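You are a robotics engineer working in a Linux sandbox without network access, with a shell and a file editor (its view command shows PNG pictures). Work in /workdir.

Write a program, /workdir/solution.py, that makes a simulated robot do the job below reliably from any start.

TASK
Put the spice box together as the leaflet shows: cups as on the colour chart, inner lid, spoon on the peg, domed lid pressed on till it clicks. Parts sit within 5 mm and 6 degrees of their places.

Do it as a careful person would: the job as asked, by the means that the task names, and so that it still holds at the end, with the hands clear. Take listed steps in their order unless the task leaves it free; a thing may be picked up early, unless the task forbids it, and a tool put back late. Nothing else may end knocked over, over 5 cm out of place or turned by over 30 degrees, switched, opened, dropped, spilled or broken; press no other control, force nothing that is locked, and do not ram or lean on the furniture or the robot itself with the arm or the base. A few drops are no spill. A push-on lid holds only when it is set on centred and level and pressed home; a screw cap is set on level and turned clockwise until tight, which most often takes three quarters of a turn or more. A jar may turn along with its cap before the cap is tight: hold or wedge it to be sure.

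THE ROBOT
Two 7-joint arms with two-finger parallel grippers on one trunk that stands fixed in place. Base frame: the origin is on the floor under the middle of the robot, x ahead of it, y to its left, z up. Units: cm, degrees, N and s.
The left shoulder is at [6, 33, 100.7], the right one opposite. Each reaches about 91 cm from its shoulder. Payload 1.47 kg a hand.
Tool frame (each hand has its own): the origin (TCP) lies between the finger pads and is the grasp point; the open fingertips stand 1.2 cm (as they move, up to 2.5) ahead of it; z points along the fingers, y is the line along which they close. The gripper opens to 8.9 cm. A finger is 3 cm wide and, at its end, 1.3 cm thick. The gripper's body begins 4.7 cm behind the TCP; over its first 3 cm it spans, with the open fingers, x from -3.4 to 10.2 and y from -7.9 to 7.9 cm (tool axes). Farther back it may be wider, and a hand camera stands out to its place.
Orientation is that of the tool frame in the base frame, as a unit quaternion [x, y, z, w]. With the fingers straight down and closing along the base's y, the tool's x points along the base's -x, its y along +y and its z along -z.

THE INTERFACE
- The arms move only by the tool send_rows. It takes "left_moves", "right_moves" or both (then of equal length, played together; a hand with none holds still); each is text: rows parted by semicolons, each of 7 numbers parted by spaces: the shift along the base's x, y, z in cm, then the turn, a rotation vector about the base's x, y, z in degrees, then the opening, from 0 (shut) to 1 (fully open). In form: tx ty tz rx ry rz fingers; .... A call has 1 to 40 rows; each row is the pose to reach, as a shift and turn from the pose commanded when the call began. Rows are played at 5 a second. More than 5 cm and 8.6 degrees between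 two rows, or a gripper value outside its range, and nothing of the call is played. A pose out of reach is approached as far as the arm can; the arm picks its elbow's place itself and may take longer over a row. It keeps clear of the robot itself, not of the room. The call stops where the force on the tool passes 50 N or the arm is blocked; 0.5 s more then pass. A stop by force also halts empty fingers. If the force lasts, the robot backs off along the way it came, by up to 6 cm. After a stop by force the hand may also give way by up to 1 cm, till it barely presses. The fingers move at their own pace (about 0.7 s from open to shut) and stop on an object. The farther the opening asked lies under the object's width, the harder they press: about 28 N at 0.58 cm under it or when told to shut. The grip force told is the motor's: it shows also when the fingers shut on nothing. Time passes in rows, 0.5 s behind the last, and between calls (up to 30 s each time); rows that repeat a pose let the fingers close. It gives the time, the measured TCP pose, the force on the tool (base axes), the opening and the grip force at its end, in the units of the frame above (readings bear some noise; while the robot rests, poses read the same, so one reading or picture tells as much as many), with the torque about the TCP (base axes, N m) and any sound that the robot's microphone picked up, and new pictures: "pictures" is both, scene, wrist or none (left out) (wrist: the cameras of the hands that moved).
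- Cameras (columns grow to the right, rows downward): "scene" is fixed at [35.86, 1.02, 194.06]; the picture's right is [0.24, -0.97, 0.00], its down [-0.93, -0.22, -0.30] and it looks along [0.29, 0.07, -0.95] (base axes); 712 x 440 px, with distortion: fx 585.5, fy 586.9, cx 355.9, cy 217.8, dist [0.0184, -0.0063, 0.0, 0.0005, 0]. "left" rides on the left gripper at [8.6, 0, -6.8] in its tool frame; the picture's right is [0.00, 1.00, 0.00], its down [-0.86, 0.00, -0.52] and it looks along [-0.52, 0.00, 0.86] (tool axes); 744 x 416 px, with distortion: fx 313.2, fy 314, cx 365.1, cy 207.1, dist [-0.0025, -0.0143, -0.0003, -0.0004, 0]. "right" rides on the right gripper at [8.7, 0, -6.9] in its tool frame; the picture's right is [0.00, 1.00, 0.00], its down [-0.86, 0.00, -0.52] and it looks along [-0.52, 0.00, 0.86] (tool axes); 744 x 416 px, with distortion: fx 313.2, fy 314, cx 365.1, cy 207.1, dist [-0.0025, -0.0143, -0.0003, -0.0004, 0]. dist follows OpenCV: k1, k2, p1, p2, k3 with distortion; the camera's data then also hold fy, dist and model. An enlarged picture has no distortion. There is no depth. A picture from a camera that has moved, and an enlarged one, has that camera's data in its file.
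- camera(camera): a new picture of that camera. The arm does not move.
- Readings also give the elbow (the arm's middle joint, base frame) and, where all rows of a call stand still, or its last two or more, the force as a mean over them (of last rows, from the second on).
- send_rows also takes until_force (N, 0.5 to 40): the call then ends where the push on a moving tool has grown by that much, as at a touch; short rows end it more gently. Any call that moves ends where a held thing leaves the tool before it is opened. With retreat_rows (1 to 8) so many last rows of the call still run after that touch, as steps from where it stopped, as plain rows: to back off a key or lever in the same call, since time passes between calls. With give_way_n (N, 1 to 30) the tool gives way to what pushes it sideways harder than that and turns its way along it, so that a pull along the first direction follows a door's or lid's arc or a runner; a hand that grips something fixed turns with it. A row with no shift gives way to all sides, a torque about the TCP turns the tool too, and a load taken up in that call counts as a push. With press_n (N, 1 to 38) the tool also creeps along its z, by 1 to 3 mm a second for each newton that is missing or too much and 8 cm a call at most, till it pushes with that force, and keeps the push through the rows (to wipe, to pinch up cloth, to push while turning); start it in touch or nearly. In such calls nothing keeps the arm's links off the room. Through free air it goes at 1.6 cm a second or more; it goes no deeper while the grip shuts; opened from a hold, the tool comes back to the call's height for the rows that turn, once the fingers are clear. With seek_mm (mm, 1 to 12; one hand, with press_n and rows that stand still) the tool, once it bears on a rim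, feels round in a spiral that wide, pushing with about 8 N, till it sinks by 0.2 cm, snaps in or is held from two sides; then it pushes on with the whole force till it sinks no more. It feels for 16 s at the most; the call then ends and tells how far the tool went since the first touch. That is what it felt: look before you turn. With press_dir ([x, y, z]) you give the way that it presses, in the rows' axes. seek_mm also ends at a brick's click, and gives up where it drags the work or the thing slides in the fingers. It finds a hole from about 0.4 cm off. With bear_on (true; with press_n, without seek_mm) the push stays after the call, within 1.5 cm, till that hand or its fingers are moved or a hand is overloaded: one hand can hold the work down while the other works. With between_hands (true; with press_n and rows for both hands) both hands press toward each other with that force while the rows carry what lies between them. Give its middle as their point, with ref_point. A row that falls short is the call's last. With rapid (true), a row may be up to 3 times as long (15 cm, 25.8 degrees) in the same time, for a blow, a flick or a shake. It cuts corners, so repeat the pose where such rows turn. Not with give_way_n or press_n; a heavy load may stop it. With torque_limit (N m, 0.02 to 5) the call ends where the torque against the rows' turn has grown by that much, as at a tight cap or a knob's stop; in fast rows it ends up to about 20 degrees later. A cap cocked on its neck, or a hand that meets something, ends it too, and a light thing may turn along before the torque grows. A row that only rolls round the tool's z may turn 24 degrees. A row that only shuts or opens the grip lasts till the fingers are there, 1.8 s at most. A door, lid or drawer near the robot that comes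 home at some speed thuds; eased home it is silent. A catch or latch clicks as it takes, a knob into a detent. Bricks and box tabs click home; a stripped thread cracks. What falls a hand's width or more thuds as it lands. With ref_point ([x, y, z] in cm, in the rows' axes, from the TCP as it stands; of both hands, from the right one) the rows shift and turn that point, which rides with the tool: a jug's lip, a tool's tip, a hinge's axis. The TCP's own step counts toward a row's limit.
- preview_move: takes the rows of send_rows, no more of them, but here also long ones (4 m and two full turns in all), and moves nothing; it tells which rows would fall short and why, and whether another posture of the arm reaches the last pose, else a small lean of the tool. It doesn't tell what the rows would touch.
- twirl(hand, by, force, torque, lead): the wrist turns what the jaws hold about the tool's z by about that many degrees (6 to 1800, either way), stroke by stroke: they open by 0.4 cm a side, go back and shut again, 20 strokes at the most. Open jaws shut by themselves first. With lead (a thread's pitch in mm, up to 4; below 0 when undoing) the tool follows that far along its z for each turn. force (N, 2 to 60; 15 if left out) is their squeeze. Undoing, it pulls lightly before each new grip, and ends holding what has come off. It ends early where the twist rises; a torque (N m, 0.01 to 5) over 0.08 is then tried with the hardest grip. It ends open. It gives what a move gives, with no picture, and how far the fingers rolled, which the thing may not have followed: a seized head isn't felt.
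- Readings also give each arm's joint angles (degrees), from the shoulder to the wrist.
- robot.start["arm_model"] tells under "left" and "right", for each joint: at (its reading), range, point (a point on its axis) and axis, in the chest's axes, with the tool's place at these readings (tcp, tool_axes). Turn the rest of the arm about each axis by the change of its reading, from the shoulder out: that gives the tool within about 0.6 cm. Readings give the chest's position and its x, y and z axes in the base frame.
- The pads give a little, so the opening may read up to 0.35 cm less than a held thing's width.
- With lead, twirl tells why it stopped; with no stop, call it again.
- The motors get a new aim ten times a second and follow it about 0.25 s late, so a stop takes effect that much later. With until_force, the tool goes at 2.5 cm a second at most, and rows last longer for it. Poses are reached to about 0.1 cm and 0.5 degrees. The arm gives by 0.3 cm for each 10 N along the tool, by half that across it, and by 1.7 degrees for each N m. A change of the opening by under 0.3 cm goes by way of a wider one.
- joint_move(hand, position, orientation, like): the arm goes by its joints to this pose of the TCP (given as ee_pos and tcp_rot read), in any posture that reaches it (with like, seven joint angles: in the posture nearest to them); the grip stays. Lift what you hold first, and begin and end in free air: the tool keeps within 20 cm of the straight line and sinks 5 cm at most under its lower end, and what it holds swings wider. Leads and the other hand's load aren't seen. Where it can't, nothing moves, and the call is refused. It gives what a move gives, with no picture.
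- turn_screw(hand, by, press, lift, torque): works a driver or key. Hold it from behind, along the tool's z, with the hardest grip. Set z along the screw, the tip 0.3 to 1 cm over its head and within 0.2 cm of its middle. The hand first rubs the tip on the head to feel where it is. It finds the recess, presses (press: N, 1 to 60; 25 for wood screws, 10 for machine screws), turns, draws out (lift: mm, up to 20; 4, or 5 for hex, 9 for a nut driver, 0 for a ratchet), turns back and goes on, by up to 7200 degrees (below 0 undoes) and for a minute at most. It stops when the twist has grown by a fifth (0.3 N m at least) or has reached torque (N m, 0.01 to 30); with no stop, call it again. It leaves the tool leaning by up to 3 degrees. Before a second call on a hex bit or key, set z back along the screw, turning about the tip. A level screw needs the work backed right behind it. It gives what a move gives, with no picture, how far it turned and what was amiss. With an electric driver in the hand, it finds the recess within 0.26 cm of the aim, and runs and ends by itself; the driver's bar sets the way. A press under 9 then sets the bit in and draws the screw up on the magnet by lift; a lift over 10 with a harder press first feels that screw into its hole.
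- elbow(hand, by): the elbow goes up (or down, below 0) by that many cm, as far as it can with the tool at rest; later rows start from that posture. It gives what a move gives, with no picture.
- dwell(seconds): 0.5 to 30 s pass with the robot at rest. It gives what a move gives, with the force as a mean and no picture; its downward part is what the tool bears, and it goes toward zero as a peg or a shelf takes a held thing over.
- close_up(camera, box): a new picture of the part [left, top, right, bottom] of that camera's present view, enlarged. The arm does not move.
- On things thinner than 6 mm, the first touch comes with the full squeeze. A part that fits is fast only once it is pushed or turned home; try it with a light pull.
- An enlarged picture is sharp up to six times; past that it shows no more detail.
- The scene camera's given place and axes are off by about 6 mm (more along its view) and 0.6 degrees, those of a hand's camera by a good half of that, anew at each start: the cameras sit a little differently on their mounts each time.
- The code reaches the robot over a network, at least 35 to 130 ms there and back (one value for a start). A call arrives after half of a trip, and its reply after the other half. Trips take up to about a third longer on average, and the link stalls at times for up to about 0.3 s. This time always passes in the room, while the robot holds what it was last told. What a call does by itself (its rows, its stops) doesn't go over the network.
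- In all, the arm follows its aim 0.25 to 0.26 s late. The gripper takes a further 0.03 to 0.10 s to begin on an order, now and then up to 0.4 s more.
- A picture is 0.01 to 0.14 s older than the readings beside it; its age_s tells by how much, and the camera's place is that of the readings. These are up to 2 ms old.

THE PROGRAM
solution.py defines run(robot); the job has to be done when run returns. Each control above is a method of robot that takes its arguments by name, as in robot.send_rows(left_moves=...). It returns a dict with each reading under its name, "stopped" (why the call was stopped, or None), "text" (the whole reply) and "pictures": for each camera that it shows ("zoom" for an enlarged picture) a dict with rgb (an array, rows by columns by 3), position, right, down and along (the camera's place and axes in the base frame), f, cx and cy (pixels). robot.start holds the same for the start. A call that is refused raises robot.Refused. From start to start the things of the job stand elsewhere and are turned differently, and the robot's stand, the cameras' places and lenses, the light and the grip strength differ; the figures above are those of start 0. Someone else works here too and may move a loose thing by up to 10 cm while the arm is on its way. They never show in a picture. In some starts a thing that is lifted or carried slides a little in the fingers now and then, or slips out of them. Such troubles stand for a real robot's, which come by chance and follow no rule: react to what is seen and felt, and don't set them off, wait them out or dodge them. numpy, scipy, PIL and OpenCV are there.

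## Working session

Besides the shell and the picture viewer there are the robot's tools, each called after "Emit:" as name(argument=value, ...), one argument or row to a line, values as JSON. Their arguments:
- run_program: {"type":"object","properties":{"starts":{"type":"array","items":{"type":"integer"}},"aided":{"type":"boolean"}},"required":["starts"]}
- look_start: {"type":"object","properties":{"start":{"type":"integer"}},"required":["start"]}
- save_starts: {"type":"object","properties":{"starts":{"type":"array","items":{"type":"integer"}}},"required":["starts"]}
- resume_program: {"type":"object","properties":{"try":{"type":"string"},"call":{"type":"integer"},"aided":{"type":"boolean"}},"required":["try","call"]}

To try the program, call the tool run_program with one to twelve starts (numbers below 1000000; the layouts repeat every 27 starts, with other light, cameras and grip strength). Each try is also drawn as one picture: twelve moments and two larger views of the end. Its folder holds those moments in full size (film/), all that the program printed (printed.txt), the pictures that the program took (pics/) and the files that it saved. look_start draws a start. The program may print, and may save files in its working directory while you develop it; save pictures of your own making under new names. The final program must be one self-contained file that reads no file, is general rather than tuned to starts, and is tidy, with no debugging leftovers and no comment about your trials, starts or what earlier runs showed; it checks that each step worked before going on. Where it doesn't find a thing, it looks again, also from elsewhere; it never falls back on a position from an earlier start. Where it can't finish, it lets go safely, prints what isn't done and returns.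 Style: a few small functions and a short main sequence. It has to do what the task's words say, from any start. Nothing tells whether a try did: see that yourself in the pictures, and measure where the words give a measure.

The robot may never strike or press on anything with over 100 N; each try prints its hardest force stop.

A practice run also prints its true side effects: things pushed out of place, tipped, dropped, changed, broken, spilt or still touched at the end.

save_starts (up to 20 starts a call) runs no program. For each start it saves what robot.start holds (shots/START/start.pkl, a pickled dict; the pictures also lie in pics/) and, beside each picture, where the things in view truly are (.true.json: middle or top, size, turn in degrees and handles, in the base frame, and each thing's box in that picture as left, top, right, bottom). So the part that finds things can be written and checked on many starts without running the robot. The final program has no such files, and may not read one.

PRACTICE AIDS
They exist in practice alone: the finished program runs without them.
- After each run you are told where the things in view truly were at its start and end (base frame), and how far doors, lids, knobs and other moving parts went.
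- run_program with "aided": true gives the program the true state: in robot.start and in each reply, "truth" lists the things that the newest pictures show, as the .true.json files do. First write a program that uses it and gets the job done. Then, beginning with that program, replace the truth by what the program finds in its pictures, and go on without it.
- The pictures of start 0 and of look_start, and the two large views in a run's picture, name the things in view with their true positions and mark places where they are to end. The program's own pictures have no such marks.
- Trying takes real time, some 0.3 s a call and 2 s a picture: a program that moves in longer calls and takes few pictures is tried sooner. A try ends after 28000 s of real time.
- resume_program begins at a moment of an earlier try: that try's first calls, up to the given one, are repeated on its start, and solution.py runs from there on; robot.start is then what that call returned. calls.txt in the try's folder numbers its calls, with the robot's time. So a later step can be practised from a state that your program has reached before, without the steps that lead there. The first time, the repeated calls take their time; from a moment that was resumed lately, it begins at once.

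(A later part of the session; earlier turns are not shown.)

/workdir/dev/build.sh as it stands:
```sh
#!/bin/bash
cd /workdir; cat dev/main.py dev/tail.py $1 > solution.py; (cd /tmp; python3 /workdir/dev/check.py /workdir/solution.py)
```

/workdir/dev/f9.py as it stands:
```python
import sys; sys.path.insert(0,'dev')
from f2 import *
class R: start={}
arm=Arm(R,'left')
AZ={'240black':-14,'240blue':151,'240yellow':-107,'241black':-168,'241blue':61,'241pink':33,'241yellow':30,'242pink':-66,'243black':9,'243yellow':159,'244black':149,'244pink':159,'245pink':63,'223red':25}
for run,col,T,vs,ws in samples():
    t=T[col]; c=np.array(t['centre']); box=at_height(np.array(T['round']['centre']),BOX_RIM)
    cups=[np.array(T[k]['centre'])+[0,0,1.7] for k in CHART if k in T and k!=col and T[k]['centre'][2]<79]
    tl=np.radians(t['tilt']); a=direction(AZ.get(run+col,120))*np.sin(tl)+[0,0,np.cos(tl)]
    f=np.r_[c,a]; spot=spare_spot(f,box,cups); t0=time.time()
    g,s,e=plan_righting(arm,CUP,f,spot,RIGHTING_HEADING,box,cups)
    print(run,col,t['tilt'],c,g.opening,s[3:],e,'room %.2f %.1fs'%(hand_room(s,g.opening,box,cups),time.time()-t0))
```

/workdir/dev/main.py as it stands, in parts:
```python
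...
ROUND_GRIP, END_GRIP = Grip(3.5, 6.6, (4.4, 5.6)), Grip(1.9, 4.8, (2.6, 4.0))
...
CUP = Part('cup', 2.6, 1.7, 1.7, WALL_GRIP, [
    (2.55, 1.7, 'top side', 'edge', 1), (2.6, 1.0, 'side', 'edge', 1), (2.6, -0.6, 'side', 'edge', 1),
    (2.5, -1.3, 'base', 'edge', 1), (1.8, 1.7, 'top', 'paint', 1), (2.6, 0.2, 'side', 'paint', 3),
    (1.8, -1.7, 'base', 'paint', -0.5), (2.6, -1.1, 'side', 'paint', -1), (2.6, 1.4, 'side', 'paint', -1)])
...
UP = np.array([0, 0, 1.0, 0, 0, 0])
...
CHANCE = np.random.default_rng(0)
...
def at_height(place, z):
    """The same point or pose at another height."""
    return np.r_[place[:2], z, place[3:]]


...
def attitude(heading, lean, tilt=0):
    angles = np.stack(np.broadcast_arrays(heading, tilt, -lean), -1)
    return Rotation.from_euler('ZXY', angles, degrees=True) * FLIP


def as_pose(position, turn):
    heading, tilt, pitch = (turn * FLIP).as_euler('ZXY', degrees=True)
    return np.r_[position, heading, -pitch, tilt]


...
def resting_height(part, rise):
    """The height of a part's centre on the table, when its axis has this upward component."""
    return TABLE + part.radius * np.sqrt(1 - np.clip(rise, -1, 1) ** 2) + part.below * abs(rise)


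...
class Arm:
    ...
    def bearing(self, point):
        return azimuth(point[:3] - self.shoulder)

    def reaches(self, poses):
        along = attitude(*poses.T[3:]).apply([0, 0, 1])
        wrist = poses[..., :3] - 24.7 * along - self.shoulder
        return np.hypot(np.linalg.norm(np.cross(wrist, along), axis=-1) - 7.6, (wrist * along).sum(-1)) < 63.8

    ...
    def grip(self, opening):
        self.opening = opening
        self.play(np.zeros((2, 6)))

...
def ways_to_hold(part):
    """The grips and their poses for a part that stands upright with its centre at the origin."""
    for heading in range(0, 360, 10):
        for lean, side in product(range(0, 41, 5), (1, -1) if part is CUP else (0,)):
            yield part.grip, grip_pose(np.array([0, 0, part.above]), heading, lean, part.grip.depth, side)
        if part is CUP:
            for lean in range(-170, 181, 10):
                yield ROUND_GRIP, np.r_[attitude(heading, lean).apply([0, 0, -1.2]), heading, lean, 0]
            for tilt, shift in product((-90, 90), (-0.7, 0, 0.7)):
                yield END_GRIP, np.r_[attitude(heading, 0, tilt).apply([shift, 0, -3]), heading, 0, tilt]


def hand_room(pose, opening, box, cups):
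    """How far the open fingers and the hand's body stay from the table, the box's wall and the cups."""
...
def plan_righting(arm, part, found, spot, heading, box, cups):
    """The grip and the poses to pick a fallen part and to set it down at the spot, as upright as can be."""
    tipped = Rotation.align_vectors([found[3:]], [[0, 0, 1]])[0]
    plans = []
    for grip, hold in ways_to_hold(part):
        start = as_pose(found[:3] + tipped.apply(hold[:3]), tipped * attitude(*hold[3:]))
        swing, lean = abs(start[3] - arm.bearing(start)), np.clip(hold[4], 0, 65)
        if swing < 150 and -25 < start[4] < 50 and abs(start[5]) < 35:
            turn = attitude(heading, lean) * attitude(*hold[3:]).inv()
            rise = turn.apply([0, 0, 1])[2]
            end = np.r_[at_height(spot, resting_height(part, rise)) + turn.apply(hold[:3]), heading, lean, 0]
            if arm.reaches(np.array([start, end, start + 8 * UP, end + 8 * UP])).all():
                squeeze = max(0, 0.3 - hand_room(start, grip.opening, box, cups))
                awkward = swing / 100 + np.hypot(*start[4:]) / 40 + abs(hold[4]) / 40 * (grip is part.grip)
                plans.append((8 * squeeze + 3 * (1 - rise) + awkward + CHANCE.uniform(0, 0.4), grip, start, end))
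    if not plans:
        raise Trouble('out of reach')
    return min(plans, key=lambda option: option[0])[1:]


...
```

```bash
cd /workdir && python3 - <<'E'
s=open('dev/main.py').read()
def sub(a,b,n=1):
    global s
    assert s.count(a)>=1,a
    s=s.replace(a,b,n)
sub('''        if part is CUP:
            for lean in range(-170, 181, 10):
                yield ROUND_GRIP, np.r_[attitude(heading, lean).apply([0, 0, -1.2]), heading, lean, 0]
            for tilt, shift in product((-90, 90), (-0.7, 0, 0.7)):
                yield END_GRIP, np.r_[attitude(heading, 0, tilt).apply([shift, 0, -3]), heading, 0, tilt]
''','''        for shift in (-0.8, 0, 0.8) if part is CUP else []:
            for lean in range(-170, 181, 10):
                yield ROUND_GRIP, np.r_[attitude(heading, lean).apply([shift, 0, -1.2]), heading, lean, 0]
            for tilt in (-90, 90):
                yield END_GRIP, np.r_[attitude(heading, 0, tilt).apply([shift, 0, -3]), heading, 0, tilt]
''')
sub('''        start = as_pose(found[:3] + tipped.apply(hold[:3]), tipped * attitude(*hold[3:]))
        swing, lean = abs(start[3] - arm.bearing(start)), np.clip(hold[4], 0, 65)
        if swing < 150 and -25 < start[4] < 50 and abs(start[5]) < 35:
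            turn = attitude(heading, lean) * attitude(*hold[3:]).inv()
            rise = turn.apply([0, 0, 1])[2]
            end = np.r_[at_height(spot, resting_height(part, rise)) + turn.apply(hold[:3]), heading, lean, 0]
            if arm.reaches(np.array([start, end, start + 8 * UP, end + 8 * UP])).all():
                squeeze = max(0, 0.3 - hand_room(start, grip.opening, box, cups))
                awkward = swing / 100 + np.hypot(*start[4:]) / 40 + abs(hold[4]) / 40 * (grip is part.grip)
                plans.append((8 * squeeze + 3 * (1 - rise) + awkward + CHANCE.uniform(0, 0.4), grip, start, end))
''','''        hand = tipped * attitude(*hold[3:])
        if hand.apply([0, 0, 1])[2] > -0.48:
            continue
        start, lean = as_pose(found[:3] + tipped.apply(hold[:3]), hand), np.clip(hold[4], 0, 65)
        turn = attitude(heading, lean) * attitude(*hold[3:]).inv()
        rise, swing = turn.apply([0, 0, 1])[2], abs(start[3] - arm.bearing(start))
        end = np.r_[at_height(spot, resting_height(part, rise)) + turn.apply(hold[:3]), heading, lean, 0]
        if swing < 150 and start[4] > -25 and arm.reaches(np.array([start, end, start + 8 * UP, end + 8 * UP])).all():
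            squeeze = max(0, 0.3 - hand_room(start, grip.opening, box, cups))
            awkward = swing / 100 + abs(start[4]) / 40 + abs(start[5]) / 20 + np.linalg.norm(hold[:3]) / 2
            plans.append((8 * squeeze + 3 * (1 - rise) + awkward + CHANCE.uniform(0, 0.3), grip, start, end))
''')
sub("awkward = swing / 100 + abs(start[4]) / 40 + abs(start[5]) / 20 + np.linalg.norm(hold[:3]) / 2","off_middle = abs(attitude(*hold[3:]).inv().apply(hold[:3])[0]) * (grip is not part.grip)\n            awkward = swing / 100 + abs(start[4]) / 40 + abs(start[5]) / 20 + off_middle / 2")
open('dev/main.py','w').write(s)
E
python3 dev/f9.py; dev/build.sh dev/sab.py
```

```text
240 black 90 [62.2  5.1 76.9] 6.6 [-14.  -0.  -6.] [ 71.18  53.17  76.42 -55.    65.     0.  ] room 0.03 0.8s
240 blue 90 [70.3 10.6 77. ] 6.6 [-29.  60.   1.] [ 72.    52.    77.97 -55.     0.     0.  ] room -0.08 0.8s
240 green 90 [71.7 38.6 76.6] 6.6 [120. -10.   0.] [ 71.38  52.89  76.82 -55.    65.     0.  ] room 1.35 0.8s
240 white 90 [59.7 46.5 76.6] 6.6 [120.  -0.  -0.] [ 59.38  46.89  77.15 -55.    65.     0.  ] room 1.60 0.9s
240 yellow 90 [66.1  1.9 77. ] 4.8 [-17.   7.  -0.] [ 72.   52.   79.6 -55.    0.    0. ] room -0.01 0.8s
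241 black 90 [63.5  5.2 76.9] 6.6 [-168.   -0.   -2.] [ 71.57  52.61  77.87 -55.    65.     0.  ] room -0.08 0.8s
241 blue 90 [69.8  8.6 76.9] 4.8 [-29.   1.   0.] [ 72.   52.   79.6 -55.    0.    0. ] room 0.64 0.8s
241 green 90 [71.8 38.4 76.6] 6.6 [120. -10.   0.] [ 71.38  52.89  76.82 -55.    65.     0.  ] room 1.35 0.8s
241 pink 90 [67.7  1.5 77. ] 4.8 [-57.  13.   0.] [ 71.54  52.66  79.6  -55.     0.     0.  ] room 0.11 0.8s
241 white 90 [59.5 46.6 76.6] 6.6 [120. -10.   0.] [ 59.38  46.89  76.82 -55.    65.     0.  ] room 1.35 0.8s
241 yellow 90 [74.   4.6 77. ] 4.8 [-60.  30.  -0.] [ 72.   52.   79.6 -55.    0.    0. ] room 0.11 0.8s
242 blue 90 [71.6 38.5 76.6] 6.6 [120.  -0.  -0.] [ 71.38  52.89  77.15 -55.    65.     0.  ] room 1.60 0.8s
242 green 90 [60.5 47.2 76.6] 6.6 [120. -10.   0.] [ 59.38  46.89  76.82 -55.    65.     0.  ] room 1.35 0.9s
242 pink 90 [67.6 -0.4 77. ] 4.8 [24.  6.  0.] [ 72.46  51.34  79.6  -55.     0.     0.  ] room 0.38 0.8s
243 black 90 [64.  29.5 76.6] 6.6 [ 9. -0.  1.] [ 59.38  25.89  77.15 -55.    65.     0.  ] room 1.52 0.8s
243 blue 90 [61.  46.9 76.6] 6.6 [120. -10.   0.] [ 59.38  46.89  76.82 -55.    65.     0.  ] room 1.35 0.9s
243 red 90 [70.4  9.2 76.9] 6.6 [120.  -0.  -0.] [ 71.57  55.61  77.87 -55.    65.     0.  ] room 0.00 0.8s
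243 white 90 [72.7 39.2 76.5] 6.6 [120. -10.   0.] [ 71.38  55.89  76.82 -55.    65.     0.  ] room 1.25 0.8s
243 yellow 90 [63.6  3.6 77. ] 6.6 [-21.  50.  -1.] [ 71.54  55.66  78.17 -55.     0.     0.  ] room 0.02 0.8s
244 black 90 [70.   3.2 76.9] 6.6 [-31.  30.  -1.] [ 72.   52.   78.3 -55.    0.    0. ] room 0.56 0.7s
244 green 180 [63.7 34.3 75.7] 6.6 [ -0. -10.  -0.] [ 71.38  52.89  77.46 -55.    65.     0.  ] room 0.45 1.0s
244 pink 90 [63.7  4.5 76.9] 6.6 [-21.  40. -11.] [ 72.46  51.34  78.28 -55.     0.     0.  ] room 0.45 0.8s
244 red 90 [70.9 39.  76.6] 6.6 [120.  -0.  -0.] [ 71.38  49.89  77.15 -55.    65.     0.  ] room 1.21 0.8s
244 white 90 [58.6 45.7 76.5] 6.6 [120. -10.   0.] [ 59.38  46.89  76.82 -55.    65.     0.  ] room 1.25 0.8s
244 yellow 6 [73.1  3.6 81.1] 1.9 [-30.14  10.2   -3.  ] [ 73.7   53.36  78.22 -55.     5.     0.  ] room 1.74 1.2s
245 blue 90 [59.2 46.2 76.6] 6.6 [120.  -0.  -0.] [ 59.38  46.89  77.15 -55.    65.     0.  ] room 1.60 0.9s
245 green 90 [72.1 38.8 76.6] 6.6 [120. -10.   0.] [ 71.38  49.89  76.82 -55.    65.     0.  ] room 1.35 0.8s
245 pink 90 [71.1  6.6 77. ] 6.6 [63. -0. -3.] [ 71.38  52.89  77.15 -55.    65.     0.  ] room 0.00 0.8s
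245 red 90 [69.5  1.  77. ] 6.6 [120. -10.   0.] [ 71.18  53.17  76.1  -55.    65.     0.  ] room -0.01 0.9s
245 white 90 [62.1 31.3 76.6] 6.6 [120.  -0.  -0.] [ 71.38  52.89  77.15 -55.    65.     0.  ] room 1.60 0.9s
223 red 90 [73.3 34.1 76.6] 6.6 [25. -0.  5.] [ 65.38  52.89  77.15 -55.    65.     0.  ] room -0.11 0.7s
223 black 180 [91.9 27.6 75.7] 6.6 [-20.  60.  -0.] [ 72.46  54.34  78.3  -55.     0.     0.  ] room 0.59 0.8s
```

Emit:
run_program(
  starts=[250,251,252,253,254,255],
  aided=true,
)

```text
start 250: the program ran to its end; ended at 1129 s after 614 calls; force stops 0; side effects: none; picture: runs/027_start250/film.png
truly, at the start (base frame, cm): round spice box middle [64.3, 4.6, 76.6], turned -70.0 degrees; yellow spice cup middle [67.8, 20.4, 75.7], turned -102.0 degrees; red spice cup middle [68.2, 28.5, 75.7], turned -91.0 degrees; white spice cup middle [55.7, 29.6, 75.7], turned -95.0 degrees; green spice cup middle [58.7, 19.9, 75.7], turned -98.0 degrees; pink spice cup middle [78.6, 36.9, 75.7], turned -89.0 degrees; blue spice cup middle [64.4, 38.4, 75.7], turned -110.0 degrees; black spice cup middle [76.0, 25.0, 75.7], turned -113.0 degrees; brass inner lid middle [79.7, -17.7, 75.1], turned -85.0 degrees; spice spoon middle [63.5, -12.3, 74.5], turned -82.0 degrees; domed lid middle [59.9, -27.4, 76.6], turned -86.0 degrees
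truly, at the end (base frame, cm): round spice box middle [64.2, 4.6, 76.6], turned -70.0 degrees; yellow spice cup middle [64.3, 4.8, 76.1], turned -119.0 degrees; red spice cup middle [69.5, 4.5, 76.1], turned -110.0 degrees; white spice cup middle [66.9, 9.3, 76.1], turned -41.0 degrees; green spice cup middle [61.5, 9.2, 76.1], turned -105.0 degrees; pink spice cup middle [58.8, 4.6, 76.1], turned 95.0 degrees; blue spice cup middle [61.5, -0.1, 76.1], turned -137.0 degrees; black spice cup middle [66.7, -0.1, 76.1], turned 50.0 degrees; brass inner lid middle [64.3, 4.6, 78.9], turned -2.0 degrees; spice spoon middle [62.0, -5.6, 74.5], turned -32.0 degrees; domed lid middle [59.9, -27.4, 76.6], turned -86.0 degrees; colour chart middle [100.2, -33.9, 82.9], turned -88.0 degrees
Trying again: something is in the way of the fingers.
Trying again: the part slipped out.
Trying again: the part slipped out.
Trying again: the part slipped out.
Trying again: the part slipped out.
Trying again: the inner lid lay askew.
Trying again: the part slipped out.
Trying again: the spoon is not to be seen.
Trying again: the grip missed.
Trying again: something is in the way of the fingers.
Trying again: something is in the way of the fingers.
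Trying again: something is in the way of the fingers.
Stopped: something is in the way of the fingers. Not done: the spoon, the domed lid

start 251: the program ran to its end; ended at 829 s after 435 calls; force stops 0; side effects: none; picture: runs/027_start251/film.png
truly, at the start (base frame, cm): round spice box middle [68.0, 5.4, 76.6], turned -88.0 degrees; yellow spice cup middle [69.0, 18.4, 75.7], turned -85.0 degrees; red spice cup middle [69.5, 27.2, 75.7], turned -80.0 degrees; white spice cup middle [58.6, 28.8, 75.7], turned -95.0 degrees; green spice cup middle [54.0, 20.7, 75.7], turned -101.0 degrees; pink spice cup middle [78.4, 34.3, 75.7], turned -95.0 degrees; blue spice cup middle [60.7, 37.5, 75.7], turned -71.0 degrees; black spice cup middle [82.4, 17.5, 75.7], turned -99.0 degrees; brass inner lid middle [82.1, -19.7, 75.1], turned -99.0 degrees; spice spoon middle [68.7, -12.6, 74.5], turned -63.0 degrees; domed lid middle [59.5, -33.1, 76.6], turned -88.0 degrees
truly, at the end (base frame, cm): round spice box middle [68.0, 5.5, 76.6], turned -88.0 degrees; yellow spice cup middle [69.0, 18.4, 75.7], turned -85.0 degrees; red spice cup middle [69.5, 27.3, 75.7], turned -80.0 degrees; white spice cup middle [80.9, 23.4, 75.7], turned 179.0 degrees; green spice cup middle [65.2, 10.1, 76.1], turned -105.0 degrees; pink spice cup middle [78.4, 34.3, 75.7], turned -95.0 degrees; black spice cup middle [82.4, 17.5, 75.7], turned -99.0 degrees; brass inner lid middle [82.1, -19.7, 75.1], turned -99.0 degrees; spice spoon middle [68.7, -12.6, 74.5], turned -63.0 degrees; domed lid middle [59.5, -33.1, 76.6], turned -88.0 degrees
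Trying again: the part slipped out.
Trying again: something is in the way of the fingers.
Trying again: the grip missed.
Trying again: the part slipped out.
Trying again: something is in the way of the fingers.
Trying again: something is in the way of the fingers.
Trying again: something is in the way of the fingers.
Trying again: something is in the way of the fingers.
Stopped: something is in the way of the fingers. Not done: the cups, the inner lid, the spoon, the domed lid

start 252: the program ran to its end; ended at 1012 s after 580 calls; force stops 0; side effects: none; picture: runs/027_start252/film.png
truly, at the start (base frame, cm): round spice box middle [72.5, 6.2, 76.6], turned -91.0 degrees; yellow spice cup middle [58.7, 9.9, 75.7], turned -113.0 degrees; red spice cup middle [69.5, 23.1, 75.7], turned -102.0 degrees; white spice cup middle [57.4, 29.4, 75.7], turned -95.0 degrees; green spice cup middle [55.5, 18.6, 75.7], turned -95.0 degrees; pink spice cup middle [66.1, 39.1, 75.7], turned -91.0 degrees; blue spice cup middle [58.2, 40.7, 75.7], turned -122.0 degrees; black spice cup middle [87.4, 18.3, 75.7], turned -115.0 degrees; brass inner lid middle [80.6, -17.2, 75.1], turned -75.0 degrees; spice spoon middle [58.5, -13.7, 74.5], turned -71.0 degrees; domed lid middle [61.4, -29.0, 76.6], turned -91.0 degrees
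truly, at the end (base frame, cm): round spice box middle [73.0, 6.5, 76.6], turned -90.0 degrees; yellow spice cup middle [73.0, 6.7, 76.1], turned -67.0 degrees; red spice cup middle [78.4, 6.6, 76.1], turned -123.0 degrees; white spice cup middle [75.8, 11.2, 76.1], turned 116.0 degrees; green spice cup middle [70.4, 11.2, 76.1], turned -100.0 degrees; pink spice cup middle [67.6, 6.6, 76.1], turned -171.0 degrees; blue spice cup middle [70.4, 2.0, 76.1], turned -134.0 degrees; black spice cup middle [75.8, 2.0, 76.1], turned 168.0 degrees; brass inner lid middle [73.0, 6.3, 78.9], turned -16.0 degrees; spice spoon middle [73.0, 3.6, 78.6], turned -89.0 degrees; domed lid middle [73.0, 6.5, 80.8], turned -102.0 degrees
Trying again: the part slipped out.
Trying again: the part slipped out.
Trying again: the part slipped out.
Trying again: the part slipped out.
Trying again: the inner lid lay askew.
Trying again: the part slipped out.
Trying again: the part slipped out.
Trying again: the domed lid lay askew.
Trying again: the part slipped out.
The spice box is put together.

start 253: the program ran to its end; ended at 1037 s after 592 calls; force stops 1, the hardest at 53 N; side effects: none; picture: runs/027_start253/film.png
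truly, at the start (base frame, cm): round spice box middle [68.1, 5.5, 76.6], turned -97.0 degrees; yellow spice cup middle [68.9, 22.1, 75.7], turned -86.0 degrees; red spice cup middle [67.0, 29.5, 75.7], turned -88.0 degrees; white spice cup middle [55.0, 29.8, 75.7], turned -77.0 degrees; green spice cup middle [54.5, 19.9, 75.7], turned -96.0 degrees; pink spice cup middle [71.9, 40.7, 75.7], turned -96.0 degrees; blue spice cup middle [64.6, 38.0, 75.7], turned -90.0 degrees; black spice cup middle [81.2, 26.3, 75.7], turned -102.0 degrees; brass inner lid middle [78.5, -17.0, 75.1], turned -90.0 degrees; spice spoon middle [66.5, -9.6, 74.5], turned -82.0 degrees; domed lid middle [60.7, -26.4, 76.6], turned -88.0 degrees
truly, at the end (base frame, cm): round spice box middle [67.8, 5.7, 76.6], turned -97.0 degrees; yellow spice cup middle [67.8, 6.0, 76.1], turned -103.0 degrees; red spice cup middle [73.1, 5.6, 76.1], turned 172.0 degrees; white spice cup middle [70.4, 10.5, 76.1], turned -109.0 degrees; green spice cup middle [65.1, 10.4, 76.1], turned -96.0 degrees; pink spice cup middle [62.4, 5.7, 76.1], turned 168.0 degrees; blue spice cup middle [65.3, 1.0, 76.1], turned -115.0 degrees; black spice cup middle [70.4, 1.0, 76.1], turned -161.0 degrees; brass inner lid middle [67.9, 5.8, 78.9], turned -73.0 degrees; spice spoon middle [62.2, -3.2, 75.1], turned 8.0 degrees; domed lid middle [60.7, -26.4, 76.6], turned -88.0 degrees
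Trying again: the part slipped out.
Trying again: the part slipped out.
Trying again: the part slipped out.
Trying again: the part does not go in.
Trying again: the part slipped out.
Trying again: the spoon is not to be seen.
Trying again: the spoon is not to be seen.
Trying again: the arm fell short.
Trying again: the spoon is not to be seen.
Trying again: stopped in row 11 (right hand): the force on the tool passed its limit at 53 N (the readings are from after the stop) (hand on the other arm).
Stopped: the spoon is not to be seen. Not done: the spoon, the domed lid

start 254: the program ran to its end; ended at 530 s after 287 calls; force stops 0; side effects: none; picture: runs/027_start254/film.png
truly, at the start (base frame, cm): round spice box middle [69.5, 4.5, 76.6], turned -104.0 degrees; yellow spice cup middle [68.6, 19.9, 75.7], turned -97.0 degrees; red spice cup middle [66.3, 28.0, 75.7], turned -87.0 degrees; white spice cup middle [56.4, 30.0, 75.7], turned -115.0 degrees; green spice cup middle [57.1, 20.0, 75.7], turned -89.0 degrees; pink spice cup middle [74.4, 37.5, 75.7], turned -72.0 degrees; blue spice cup middle [63.0, 42.7, 75.7], turned -68.0 degrees; black spice cup middle [76.6, 29.1, 75.7], turned -76.0 degrees; brass inner lid middle [78.6, -15.1, 75.1], turned -92.0 degrees; spice spoon middle [56.2, -14.2, 74.5], turned -117.0 degrees; domed lid middle [61.1, -32.9, 76.6], turned -94.0 degrees
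truly, at the end (base frame, cm): round spice box middle [69.6, 4.6, 76.6], turned -104.0 degrees; yellow spice cup middle [68.6, 19.9, 75.7], turned -97.0 degrees; red spice cup middle [66.5, 0.8, 77.0], turned 17.0 degrees; white spice cup middle [72.1, 9.2, 76.1], turned -129.0 degrees; green spice cup middle [66.8, 9.2, 76.1], turned -95.0 degrees; pink spice cup middle [74.4, 37.5, 75.7], turned -72.0 degrees; blue spice cup middle [63.0, 42.7, 75.7], turned -68.0 degrees; black spice cup middle [76.6, 29.1, 75.7], turned -76.0 degrees; brass inner lid middle [78.6, -15.1, 75.1], turned -92.0 degrees; spice spoon middle [56.2, -14.2, 74.5], turned -117.0 degrees; domed lid middle [61.1, -32.9, 76.6], turned -94.0 degrees; colour chart middle [100.0, -28.3, 82.9], turned -88.0 degrees
Trying again: the part slipped out.
Trying again: something is in the way of the fingers.
Trying again: something is in the way of the fingers.
Trying again: something is in the way of the fingers.
Trying again: something is in the way of the fingers.
Trying again: something is in the way of the fingers.
Stopped: something is in the way of the fingers. Not done: the cups, the inner lid, the spoon, the domed lid

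start 255: the program ran to its end; ended at 833 s after 529 calls; force stops 0; side effects: none; picture: runs/027_start255/film.png
truly, at the start (base frame, cm): round spice box middle [66.3, 7.1, 76.6], turned -80.0 degrees; yellow spice cup middle [66.9, 21.5, 75.7], turned -92.0 degrees; red spice cup middle [68.9, 29.1, 75.7], turned -83.0 degrees; white spice cup middle [58.0, 30.0, 75.7], turned -116.0 degrees; green spice cup middle [59.2, 21.3, 75.7], turned -83.0 degrees; pink spice cup middle [70.9, 38.6, 75.7], turned -104.0 degrees; blue spice cup middle [58.9, 38.5, 75.7], turned -105.0 degrees; black spice cup middle [80.0, 28.8, 75.7], turned -80.0 degrees; brass inner lid middle [80.3, -13.9, 75.1], turned -93.0 degrees; spice spoon middle [58.0, -11.1, 74.5], turned -96.0 degrees; domed lid middle [60.4, -27.0, 76.6], turned -91.0 degrees
truly, at the end (base frame, cm): round spice box middle [66.4, 7.0, 76.6], turned -80.0 degrees; yellow spice cup middle [66.4, 6.9, 76.1], turned -105.0 degrees; red spice cup middle [71.8, 6.9, 76.1], turned -101.0 degrees; white spice cup middle [69.1, 11.6, 76.1], turned 174.0 degrees; green spice cup middle [63.7, 11.6, 76.1], turned -60.0 degrees; pink spice cup middle [61.0, 6.9, 76.1], turned 141.0 degrees; blue spice cup middle [63.7, 2.3, 76.1], turned -132.0 degrees; black spice cup middle [68.9, 2.3, 76.1], turned -63.0 degrees; brass inner lid middle [66.2, 7.0, 78.9], turned -72.0 degrees; spice spoon middle [66.3, 4.3, 78.6], turned -89.0 degrees; domed lid middle [66.4, 7.0, 80.8], turned -123.0 degrees; colour chart middle [90.2, -37.6, 82.9], turned -93.0 degrees
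Trying again: the part slipped out.
Trying again: the grip missed.
Trying again: the part slipped out.
Trying again: the part slipped out.
Trying again: the cup sits askew in the fingers.
Trying again: the part slipped out.
Trying again: stopped in row 13 (left hand): the held thing left the tool.
Trying again: the part slipped out.
Trying again: the part slipped out.
Trying again: the part slipped out.
Trying again: the domed lid lay askew.
The spice box is put together.
```

```bash
cd /workdir && for s in 251 254; do echo == $s; grep -E "SABO|fallen|righting|TROUBLE|TILTED|touch|STOP|NOT|picked| off" runs/027_start$s/log.txt | cut -c1-190 | tail -n +2 | head -60; done
```

```text
== 251
 52  86.1   touch 2 [ 0.05 -0.    0.31] F [-0.1, 0.6, -0.1] [0.01, 0.03, -0.07]
 63 103.6 picked [-0.04 -0.06 -0.1   0.05  0.11  0.12] w 0.91 f 25.3
 67 110.6 SABOTAGE move_cup [63.64 18.13 84.27] w 0.01
 72 116.5 TILTED white spice cup [62.6, 15.7, 76.6] 90 15.0
 96 162.2 NOT located white cup
102 170.4 fallen white near [67.85  5.53] 8 score 0.67 [60.81  4.25 78.24] tilt 107 az 9 err [ -1.79 -11.45   1.64] true tilt 90
108 182.3 fallen white near [63.64 18.13] 6 score 0.66 [62.72 15.64 76.26] tilt 13 az -87 err [ 0.12 -0.06 -0.34] true tilt 90
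113 192.2   off [-0.05  0.24  0.06 -0.15 -0.03 -0.04] goal [58.72 26.32 88.45 -7.22 30.    0.  ] q [-16.1, 5.7, 21.8, 139.0, -9.3, 5.8, 6.7]
115 194.8   off [ 0.05 -0.15  0.03  0.07  0.33  0.49] goal [ 53.13   8.45  88.45 -27.51  30.     0.  ] q [-1.6, 6.4, 27.0, 138.5, -17.9, 5.7, 14.3]
116 194.8 fallen white near [63.14 15.13] 3 score 0.77 [62.65 15.66 76.24] tilt 13 az -90 err [ 0.05 -0.04 -0.36] true tilt 90
116 194.8 righting 1.9 [ 61.05  13.64  78.46 -40.73   1.66  10.02] [ 70.08  45.    78.32 -55.    10.     0.  ] room 0.68
118 203.1   touch 3 [ 0.05 -0.1   0.75] F [-0.4, 0.1, 0.8] [0.03, -0.03, -0.04]
119 204.6   touch 3 [ 0.11 -0.69  2.89] F [-0.2, 0.1, 1.1] [0.04, -0.03, 0.03]
119 204.6 TROUBLE pick something is in the way of the fingers
147 256.4 NOT located white cup
153 264.5 fallen white near [67.87  5.53] 8 score 0.64 [60.69  4.45 78.15] tilt 106 az 10 err [ -1.01 -11.05   1.55] true tilt 90
158 275.7   off [-0.1   0.03 -0.08 -0.16  0.04  0.39] goal [ 50.89   6.73  89.95 -30.34  30.     0.  ] q [7.5, 1.5, 22.4, 141.1, -3.8, 7.5, 2.8]
159 275.7 fallen white near [61.16 12.95] 6 score 1.19 [61.61 15.53 76.62] tilt 89 az -74 err [-0.09  0.03  0.02] true tilt 90
159 275.7 righting 6.6 [ 61.52  15.52  77.81 -74.33   0.51   4.37] [ 71.38  46.89  77.15 -55.    65.     0.  ] room 0.57
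163 289.8 picked [ 0.05  0.   -0.01 -0.12 -0.06  0.15] w 5.17 f 24.5
167 301.3   touch 3 [0.02 0.01 0.81] F [-0.7, 0.0, 0.8] [0.0, 0.01, 0.0]
178 322.3 TROUBLE pick the grip missed
192 347.0 picked [-0.1   0.01  0.04  0.06  0.01  0.23] w 0.83 f 24.7
196 356.0 SABOTAGE move_cup [71.25 22.81 84.16] w 0.02
202 364.8 TILTED white spice cup [80.7, 23.4, 75.7] 180 179.0
228 415.9 NOT located white cup
234 424.1 fallen white near [67.83  5.56] 8 score 0.58 [60.65  4.33 78.  ] tilt 107 az 9 err [-20.05 -19.07   2.3 ] true tilt 180
240 437.3 fallen white near [71.25 22.81] 6 score -0.03 [74.09 12.85 77.31] tilt 72 az -149 err [ -6.61 -10.55   1.61] true tilt 180
248 450.1 fallen white near [80.75 23.31] 3 score 1.21 [80.64 23.42 75.79] tilt 1 az 8 err [-0.06  0.02  0.09] true tilt 180
248 450.1 righting 1.9 [80.58 25.6  78.54 -9.99 18.11 -0.63] [ 73.42  47.64  78.46 -55.    20.     0.  ] room 1.96
251 460.9   touch 3 [ 0.1  -0.03  1.69] F [-0.6, 0.5, 0.0] [-0.01, -0.01, 0.01]
251 460.9 TROUBLE pick something is in the way of the fingers
281 518.7 NOT located white cup
287 527.0 fallen white near [67.87  5.53] 8 score 0.6 [60.74  4.43 78.27] tilt 108 az 10 err [-19.96 -18.97   2.57] true tilt 180
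293 540.1 fallen white near [80.68 25.57] 6 score 1.19 [80.74 23.51 75.71] tilt 0 az 23 err [0.04 0.11 0.01] true tilt 180
293 540.1 righting 1.9 [80.48 25.66 78.33  0.    9.76 -0.1 ] [ 73.6   47.46  78.32 -55.    10.     0.  ] room 1.91
296 551.5   touch 3 [0.02 0.   1.8 ] F [-0.7, 0.4, 1.0] [-0.01, 0.03, 0.03]
296 551.5 TROUBLE pick something is in the way of the fingers
324 604.2 NOT located white cup
330 612.3 fallen white near [67.85  5.55] 8 score 0.56 [60.64  4.51 78.13] tilt 107 az 9 err [-20.16 -18.89   2.43] true tilt 180
336 625.6 fallen white near [80.5  25.66] 6 score 1.22 [80.73 23.46 75.82] tilt 2 az -127 err [-0.07  0.06  0.12] true tilt 180
336 625.6 righting 1.9 [80.38 25.51 78.52  0.03 11.67  2.2 ] [ 73.6   47.46  78.32 -55.    10.     0.  ] room 1.98
339 637.0   touch 3 [-0.05 -0.13  1.7 ] F [-0.6, 0.1, 1.4] [-0.01, 0.01, -0.03]
339 637.0 TROUBLE pick something is in the way of the fingers
369 694.8 NOT located white cup
375 703.0 fallen white near [67.86  5.54] 8 score 0.55 [60.76  4.48 78.4 ] tilt 106 az 13 err [-20.14 -18.92   2.7 ] true tilt 180
381 716.2 fallen white near [80.33 25.38] 6 score 1.25 [80.77 23.55 75.73] tilt 0 az 33 err [-0.13  0.15  0.03] true tilt 180
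381 716.2 righting 1.9 [80.15 25.63 78.34 10.    9.43 -0.25] [ 73.6   47.46  78.32 -55.    10.     0.  ] room 1.92
384 727.3   touch 3 [ 0.01 -0.06  1.78] F [1.1, 0.8, 0.0] [0.02, 0.02, 0.02]
384 727.3 TROUBLE pick something is in the way of the fingers
416 787.2 NOT located white cup
422 795.5 fallen white near [67.84  5.55] 8 score 0.59 [60.63  4.42 78.2 ] tilt 108 az 9 err [-20.27 -18.98   2.5 ] true tilt 180
428 809.7 fallen white near [80.16 25.57] 6 score 1.23 [80.76 23.45 75.72] tilt 0 az 101 err [-0.14  0.05  0.02] true tilt 180
428 809.7 righting 1.9 [80.48 25.62 78.33 -0.   10.11 -0.54] [ 73.6   47.46  78.32 -55.    10.     0.  ] room 1.88
431 821.0   touch 3 [ 0.03 -0.06  1.78] F [-1.0, -0.1, 0.9] [-0.01, 0.01, -0.02]
431 821.0 TROUBLE pick something is in the way of the fingers
== 254
 52  85.0   touch 2 [0.02 0.01 0.27] F [-0.2, -0.8, 0.7] [0.04, 0.03, -0.02]
 63 102.2 picked [ 0.08 -0.04 -0.07 -0.08  0.1   0.35] w 0.84 f 28.1
 71 116.6   touch 2 [-0.06 -0.02  0.26] F [0.4, -0.2, 0.3] [0.06, 0.0, -0.01]
 82 133.4 picked [-0.1  -0.08  0.05 -0.04 -0.05  0.15] w 0.91 f 27.9
 86 141.6 SABOTAGE move_cup [73.81  2.62 84.19] w 0.0
 91 147.2 TILTED red spice cup [66.5, 0.8, 76.9] 90 17.0
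109 178.8 NOT located red cup
115 186.7 fallen red near [69.48  4.53] 8 score 1.03 [66.3   0.71 76.99] tilt 90 az -73 err [-0.2  -0.09  0.09] true tilt 90
115 186.7 righting 6.6 [ 66.46  -0.08  78.18 -73.49  -0.11   3.49] [ 71.57  52.61  77.87 -55.    65.     0.  ] room -0.02
117 197.9   touch 3 [ 0.11 -0.03  0.19] F [-0.4, 0.2, 0.6] [0.0, 0.05, 0.03]
118 199.3   touch 3 [-0.1  -0.04  3.19] F [-0.7, 0.6, 0.4] [-0.03, 0.04, 0.02]
118 199.3 TROUBLE pick something is in the way of the fingers
142 243.0 NOT located red cup
148 250.7 fallen red near [69.49  4.54] 8 score 1.03 [66.29  0.73 76.91] tilt 90 az -72 err [-0.21 -0.07 -0.09] true tilt 90
148 250.7 righting 6.6 [ 66.48  -0.06  78.1  -72.6   -0.6    2.57] [ 71.57  52.61  77.87 -55.    65.     0.  ] room 0.02
151 262.4   touch 3 [-0.22 -0.03  3.2 ] F [0.8, 0.2, 1.2] [-0.03, 0.03, 0.02]
151 262.4 TROUBLE pick something is in the way of the fingers
175 307.3 NOT located red cup
181 315.2 fallen red near [69.47  4.57] 8 score 1.03 [66.29  0.69 77.01] tilt 89 az -71 err [-0.21 -0.11  0.01] true tilt 90
181 315.2 righting 6.6 [ 66.51  -0.06  78.22 -71.54   0.71   1.56] [ 71.57  52.61  77.87 -55.    65.     0.  ] room 0.08
184 327.4   touch 3 [-0.21 -0.01  3.05] F [-0.2, 0.8, 2.1] [-0.03, 0.03, -0.03]
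184 327.4 TROUBLE pick something is in the way of the fingers
208 373.2 NOT located red cup
214 381.1 fallen red near [69.49  4.55] 8 score 1.06 [66.25  0.69 77.03] tilt 90 az -72 err [-0.25 -0.11  0.03] true tilt 90
214 381.1 righting 6.6 [ 66.43  -0.09  78.23 -72.77  -0.29   2.75] [ 71.57  52.61  77.87 -55.    65.     0.  ] room 0.07
217 393.8   touch 3 [-0.27 -0.05  3.03] F [-0.3, 0.0, 0.1] [-0.04, 0.06, 0.01]
217 393.8 TROUBLE pick something is in the way of the fingers
241 437.7 NOT located red cup
247 445.7 fallen red near [69.48  4.57] 8 score 1.07 [66.3   0.75 76.99] tilt 91 az -73 err [-0.2  -0.05 -0.01] true tilt 90
247 445.7 righting 6.6 [ 66.47  -0.06  78.17 -73.35  -1.28   3.28] [ 71.57  52.61  77.87 -55.    65.     0.  ] room -0.02
249 457.2   touch 3 [0.05 0.03 0.18] F [-0.1, -0.3, 0.2] [0.01, 0.0, -0.01]
250 458.6   touch 3 [-0.17 -0.06  3.18] F [1.0, -0.1, 0.7] [0.01, 0.05, -0.01]
250 458.6 TROUBLE pick something is in the way of the fingers
274 502.7 NOT located red cup
280 510.4 fallen red near [69.51  4.58] 8 score 1.06 [66.33  0.66 76.97] tilt 88 az -71 err [-0.17 -0.14 -0.03] true tilt 90
280 510.4 righting 6.6 [ 66.54  -0.08  78.18 -71.72   1.41   1.76] [ 71.57  52.61  77.87 -55.    65.     0.  ] room 0.11
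283 522.5   touch 3 [-0.2  -0.05  3.09] F [-0.3, 1.1, 1.9] [-0.01, 0.06, 0.02]
283 522.5 TROUBLE pick something is in the way of the fingers
```

```bash
cd /workdir && for s in 250 253 252 255; do echo == $s; grep -E "SABO|fallen|righting|TROUBLE|TILTED|STOP|NOT|located spoon" runs/027_start$s/log.txt | cut -c1-150 | head -44; done
```

```text
== 250
 74 123.7 NOT located white cup
 80 131.4 fallen white near [64.24  4.66] 8 score 0.47 [57.47  3.66 78.39] tilt 99 az 3 err [  1.77 -25.94   2.69] true tilt 0
 86 142.7 fallen white near [60.68  7.25] 6 score 0.7 [56.97  5.89 76.88] tilt 84 az -8 err [  1.27 -23.71   1.18] true tilt 0
 86 142.7 righting 6.6 [56.27  6.03 78.14 -8.51 -4.33 -1.64] [ 71.18  50.17  76.1  -55.    65.     0.  ] room -0.07
 89 153.1 TROUBLE pick something is in the way of the fingers
113 193.0 SABOTAGE move_cup [62.58 13.89 84.16] w 0.02
119 201.9 TILTED white spice cup [58.6, 14.5, 76.6] 90 11.0
139 237.8 NOT located white cup
145 245.4 fallen white near [64.25  4.62] 8 score 0.46 [57.56  3.89 78.29] tilt 96 az 4 err [ -1.04 -10.61   1.69] true tilt 90
151 257.1 fallen white near [62.58 13.89] 6 score 0.51 [58.64 14.29 76.34] tilt 15 az -60 err [ 0.04 -0.21 -0.26] true tilt 90
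159 269.2 fallen white near [58.58 14.39] 3 score 1.01 [58.48 14.52 76.64] tilt 91 az -78 err [-0.12  0.02  0.04] true tilt 90
159 269.2 righting 6.6 [ 58.51  14.5   77.84 -78.62  -1.29  -1.34] [ 71.38  49.89  77.15 -55.    65.     0.  ] room 1.08
220 388.4 SABOTAGE move_cup [66.19  2.66 84.28] w 0.01
253 446.2 NOT located black cup
259 454.2 fallen black near [64.27  4.58] 8 score 1.68 [67.91  5.21 79.31] tilt 7 az -20 err [-0.19  0.01 -0.19] true tilt 0
259 454.2 righting 1.9 [ 68.69   7.21  81.95 -20.     2.96   0.08] [ 73.6   50.46  78.32 -55.    10.     0.  ] room 0.63
320 581.3 SABOTAGE move_cup [67.87 19.14 84.16] w 0.0
353 637.6 NOT located pink cup
359 645.4 fallen pink near [64.26  4.59] 8 score 0.54 [69.65  4.7  79.17] tilt 175 az -120 err [  1.15 -15.4    0.07] true tilt 0
365 656.7 fallen pink near [67.87 19.14] 6 score 1.05 [68.79 19.45 76.58] tilt 22 az 132 err [ 0.29 -0.65 -2.52] true tilt 0
365 656.7 righting 6.6 [ 69.25  18.88  77.82 -49.79   2.94   1.05] [ 72.46  33.34  77.69 -55.     0.     0.  ] room 0.39
433 787.3 SABOTAGE set_inner_lid [68.59 -2.03 83.83] w 0.0
438 793.5 TILTED brass inner lid [72.1, -6.5, 78.1] 23 -75.0
455 825.2 NOT located inner lid
461 832.5 fallen brass near [64.29  4.66] 8 score 1.12 [71.94 -6.1  77.23] tilt 22 az -53 err [-0.16  0.4  -0.87] true tilt 23
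461 832.5 righting 3.2 [ 72.26  -6.73  80.26 -40.97  -1.85   5.  ] [ 79.28 -17.77  77.36  11.74  20.     0.  ] room 3.72
501 909.1 located spoon [ 63.16  -9.45  74.9  -82.07] err [0.03 0.17]
509 929.2 SABOTAGE set_spoon [63.82 -1.1  83.7 ] w 0.0
514 935.9 TILTED spice spoon [63.8, -5.5, 77.2] 56 -74.0
538 989.5 NOT located spoon
547 1002.9 located spoon [ 64.58  -7.33  74.9  106.77] err [ 1.53 -4.43]
551 1015.7 TROUBLE pick the grip missed
564 1034.0 located spoon [ 59.71  -4.05  74.9  -31.7 ] err [0.   0.12]
567 1044.4 TROUBLE pick something is in the way of the fingers
578 1058.3 located spoon [ 59.74  -4.09  74.9  -32.08] err [0.03 0.08]
581 1068.7 TROUBLE pick something is in the way of the fingers
592 1083.8 located spoon [ 59.7   -4.06  74.9  -31.46] err [-0.01  0.11]
595 1094.1 TROUBLE pick something is in the way of the fingers
606 1107.9 located spoon [ 59.72  -4.04  74.9  -31.7 ] err [0.01 0.13]
609 1118.2 TROUBLE pick something is in the way of the fingers
== 253
 67 108.6 SABOTAGE move_cup [62.34 17.88 84.2 ] w 0.0
 85 134.7 SABOTAGE move_cup [66.58 12.02 84.12] w 0.0
104 162.8 SABOTAGE move_cup [69.95  8.22 84.17] w 0.0
119 182.7 fallen red near [67.92  5.55] 8 score 0.49 [70.16  9.73 79.16] tilt 162 az 54 err [  3.16 -19.77   3.46] true tilt 0
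125 193.8 fallen red near [69.95  8.22] 6 score 0.39 [70.21  9.75 79.27] tilt 168 az 44 err [  3.21 -19.75   3.57] true tilt 0
133 206.1 fallen red near [ 78.95 -10.78] 3 score -0.0 [ 74.26 -13.95  76.49] tilt 159 az -158 err [  7.26 -43.45   0.79] true tilt 0
141 219.2 fallen red near [67.  29.5] 3 score 1.79 [66.94 29.44 75.79] tilt 1 az 149 err [-0.06 -0.06  0.09] true tilt 0
141 219.2 righting 1.9 [ 66.49  27.31  78.21 -10.01   1.78  -0.65] [ 64.2   50.74  78.1  -55.     0.     0.  ] room 0.3
340 553.4 SABOTAGE set_inner_lid [70.26 -0.05 83.55] w 1.16
378 599.1 TROUBLE lower the part does not go in
416 660.5 located spoon [ 66.18  -6.83  74.9  -82.17] err [0.06 0.1 ]
424 679.0 SABOTAGE set_spoon [67.23  1.82 83.99] w 0.0
429 685.5 TILTED spice spoon [62.2, -3.2, 75.1] 69 8.0
453 736.3 NOT located spoon
483 802.1 NOT located spoon
503 839.8 TROUBLE locate the arm fell short
533 904.5 NOT located spoon
562 969.8 STOP stopped in row 11 (right hand): the force on the tool passed its limit at 53 N (the readings are from after th at [50.99, 28.29, 91.88]
562 969.8 TROUBLE locate stopped in row 11 (right hand): the force on the tool passed its limit at 53 N (the readin
590 1029.8 NOT located spoon
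== 252
 67 110.6 SABOTAGE move_cup [74.53  9.01 84.12] w 0.0
 72 116.0 TILTED white spice cup [73.6, 11.9, 80.2] 22 -106.0
 94 155.1 NOT located white cup
100 162.9 fallen white near [72.59  6.28] 8 score 1.01 [73.68 11.78 80.62] tilt 158 az 71 err [ 0.08 -0.12  0.42] true tilt 22
100 162.9 righting 6.6 [ 73.51  12.18  81.73  92.5  -20.02  -7.84] [ 71.38  52.89  77.46 -55.    65.     0.  ] room 0.43
146 257.9 SABOTAGE move_cup [75.38  7.48 84.42] w 0.0
151 263.1 TILTED red spice cup [75.2, 10.9, 79.6] 33 -121.0
169 293.1 NOT located red cup
175 300.9 fallen red near [72.66  6.43] 8 score 1.31 [75.34 11.03 79.55] tilt 34 az -112 err [ 0.14  0.13 -0.05] true tilt 33
175 300.9 righting 1.9 [  72.86   10.66   82.08 -102.03    1.58    6.76] [ 69.87  51.49  78.51 -55.    35.     0.  ] room 1.66
255 456.4 SABOTAGE move_cup [69.13 12.98 83.96] w 0.88
316 556.3 SABOTAGE set_inner_lid [75.36 -2.69 83.91] w 0.0
321 562.2 TILTED brass inner lid [77.1, -6.1, 78.2] 24 -65.0
336 589.7 NOT located inner lid
342 597.2 fallen brass near [72.69  6.23] 8 score 0.55 [76.78 -5.45 75.82] tilt 9 az -58 err [-0.32  0.65 -2.38] true tilt 24
348 606.9 fallen brass near [75.36 -2.69] 6 score 1.4 [76.97 -5.82 77.31] tilt 23 az -68 err [-0.13  0.28 -0.89] true tilt 24
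348 606.9 righting 3.2 [ 76.88  -6.67  80.36 -32.3    6.6   14.12] [ 79.96 -17.38  77.4   11.93  25.     0.  ] room 2.36
353 621.2 TROUBLE carry the part slipped out
376 660.1 NOT located inner lid
382 667.5 fallen brass near [72.69  6.23] 8 score 0.39 [77.74 -5.47 77.05] tilt 5 az -52 err [-0.46  1.53 -0.85] true tilt 22
388 677.2 fallen brass near [76.93 -6.79] 6 score 1.47 [78.   -6.72 77.13] tilt 21 az -70 err [-0.2   0.28 -0.77] true tilt 22
388 677.2 righting 3.2 [ 77.88  -7.62  80.1  -22.03   6.01  16.47] [ 80.07 -17.36  77.36  11.93  20.     0.  ] room 3.05
428 746.9 located spoon [ 57.65 -11.15  74.9  -70.68] err [ 0.03 -0.  ]
436 767.0 SABOTAGE set_spoon [70.42  3.41 83.89] w 0.01
441 773.3 TILTED spice spoon [69.7, -0.1, 79.2] 10 -88.0
458 807.1 located spoon [ 69.61   2.58  79.   -88.78] err [ 0.   -0.02]
477 833.0 located spoon [ 72.59   6.04  79.   -88.09] err [-0.07 -0.05]
488 847.2 located spoon [ 72.63   6.02  79.   -88.73] err [-0.03 -0.07]
496 868.2 SABOTAGE set_dome [70.85  1.31 87.01] w 0.0
501 875.5 TILTED domed lid [70.6, -0.4, 80.1] 25 -67.0
518 906.0 NOT located domed lid
524 913.1 fallen domed near [72.71  6.23] 8 score 0.78 [70.82  0.09 78.94] tilt 24 az -106 err [ 0.22  0.49 -1.16] true tilt 25
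524 913.1 righting 4.8 [70.3  -1.64 82.84 61.2  24.31  5.59] [ 61.44 -29.04  79.7    4.09   0.     0.  ] room 1.13
545 949.2 located spoon [ 72.55   6.    79.   -88.09] err [-0.11 -0.09]
550 962.3 TROUBLE carry the part slipped out
563 975.8 located spoon [ 72.59   6.04  79.   -88.11] err [-0.07 -0.05]
== 255
 48  74.1 SABOTAGE move_cup [61.19 12.99 84.08] w 0.0
 62  92.2 TROUBLE pick the grip missed
100 147.8 SABOTAGE move_cup [63.02 18.65 84.2 ] w 0.0
118 172.3 SABOTAGE move_cup [64.33 15.3  84.03] w 0.0
153 203.6 NOT located white cup
159 209.7 fallen white near [66.29  6.9 ] 8 score 0.54 [59.1   5.57 77.86] tilt 107 az 14 err [ -4.   -11.83   2.16] true tilt 0
165 221.0 fallen white near [64.33 15.3 ] 6 score 0.93 [63.09 17.31 75.82] tilt 2 az 159 err [-0.01 -0.09  0.12] true tilt 0
165 221.0 righting 1.9 [62.99 19.55 78.18 -0.02  2.53 -0.93] [ 64.8   53.26  78.1  -55.     0.     0.  ] room 0.88
280 426.8 TROUBLE carry the part slipped out
294 451.2 STOP stopped in row 13 (left hand): the held thing left the tool; the commanded pose is now the measured one at [66.8, 23.15, 83.98]
294 451.2 TROUBLE carry stopped in row 13 (left hand): the held thing left the tool
352 544.8 STOP stopped in row 1 (right hand): the held thing left the tool; the commanded pose is now the measured one at [79.8, -13.92, 83.58]
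354 546.8 SABOTAGE set_inner_lid [ 79.79 -13.9   83.67] w 0.0
385 590.1 located spoon [ 58.22  -8.26  74.9  -95.13] err [-0.06  0.16]
393 608.6 SABOTAGE set_spoon [66.14  6.74 83.91] w 0.01
398 614.8 TILTED spice spoon [65.1, 2.2, 79.2] 9 -90.0
419 651.1 located spoon [ 65.1    5.03  79.   -89.38] err [0.   0.13]
438 676.1 located spoon [ 66.1    7.04  79.   -88.74] err [-0.05  0.14]
449 689.9 located spoon [ 66.14   7.02  79.   -89.36] err [-0.01  0.12]
457 708.6 SABOTAGE set_dome [64.23 -3.83 86.79] w 0.02
462 715.0 TILTED domed lid [64.2, -5.4, 79.5] 21 -75.0
479 746.2 NOT located domed lid
485 753.5 fallen domed near [66.24  7.02] 8 score 0.35 [66.16  7.56 78.54] tilt 10 az 101 err [ 1.96 12.96 -0.96] true tilt 21
491 762.8 fallen domed near [64.23 -3.83] 6 score 1.14 [64.22 -4.78 78.29] tilt 20 az -100 err [ 0.02  0.62 -1.21] true tilt 21
491 762.8 righting 4.8 [63.96 -6.24 82.32 79.99 20.25 -0.07] [ 60.42 -26.95  79.7    6.34   0.     0.  ] room 3.32
512 798.0 located spoon [ 66.12   7.06  79.   -88.74] err [-0.03  0.16]
```

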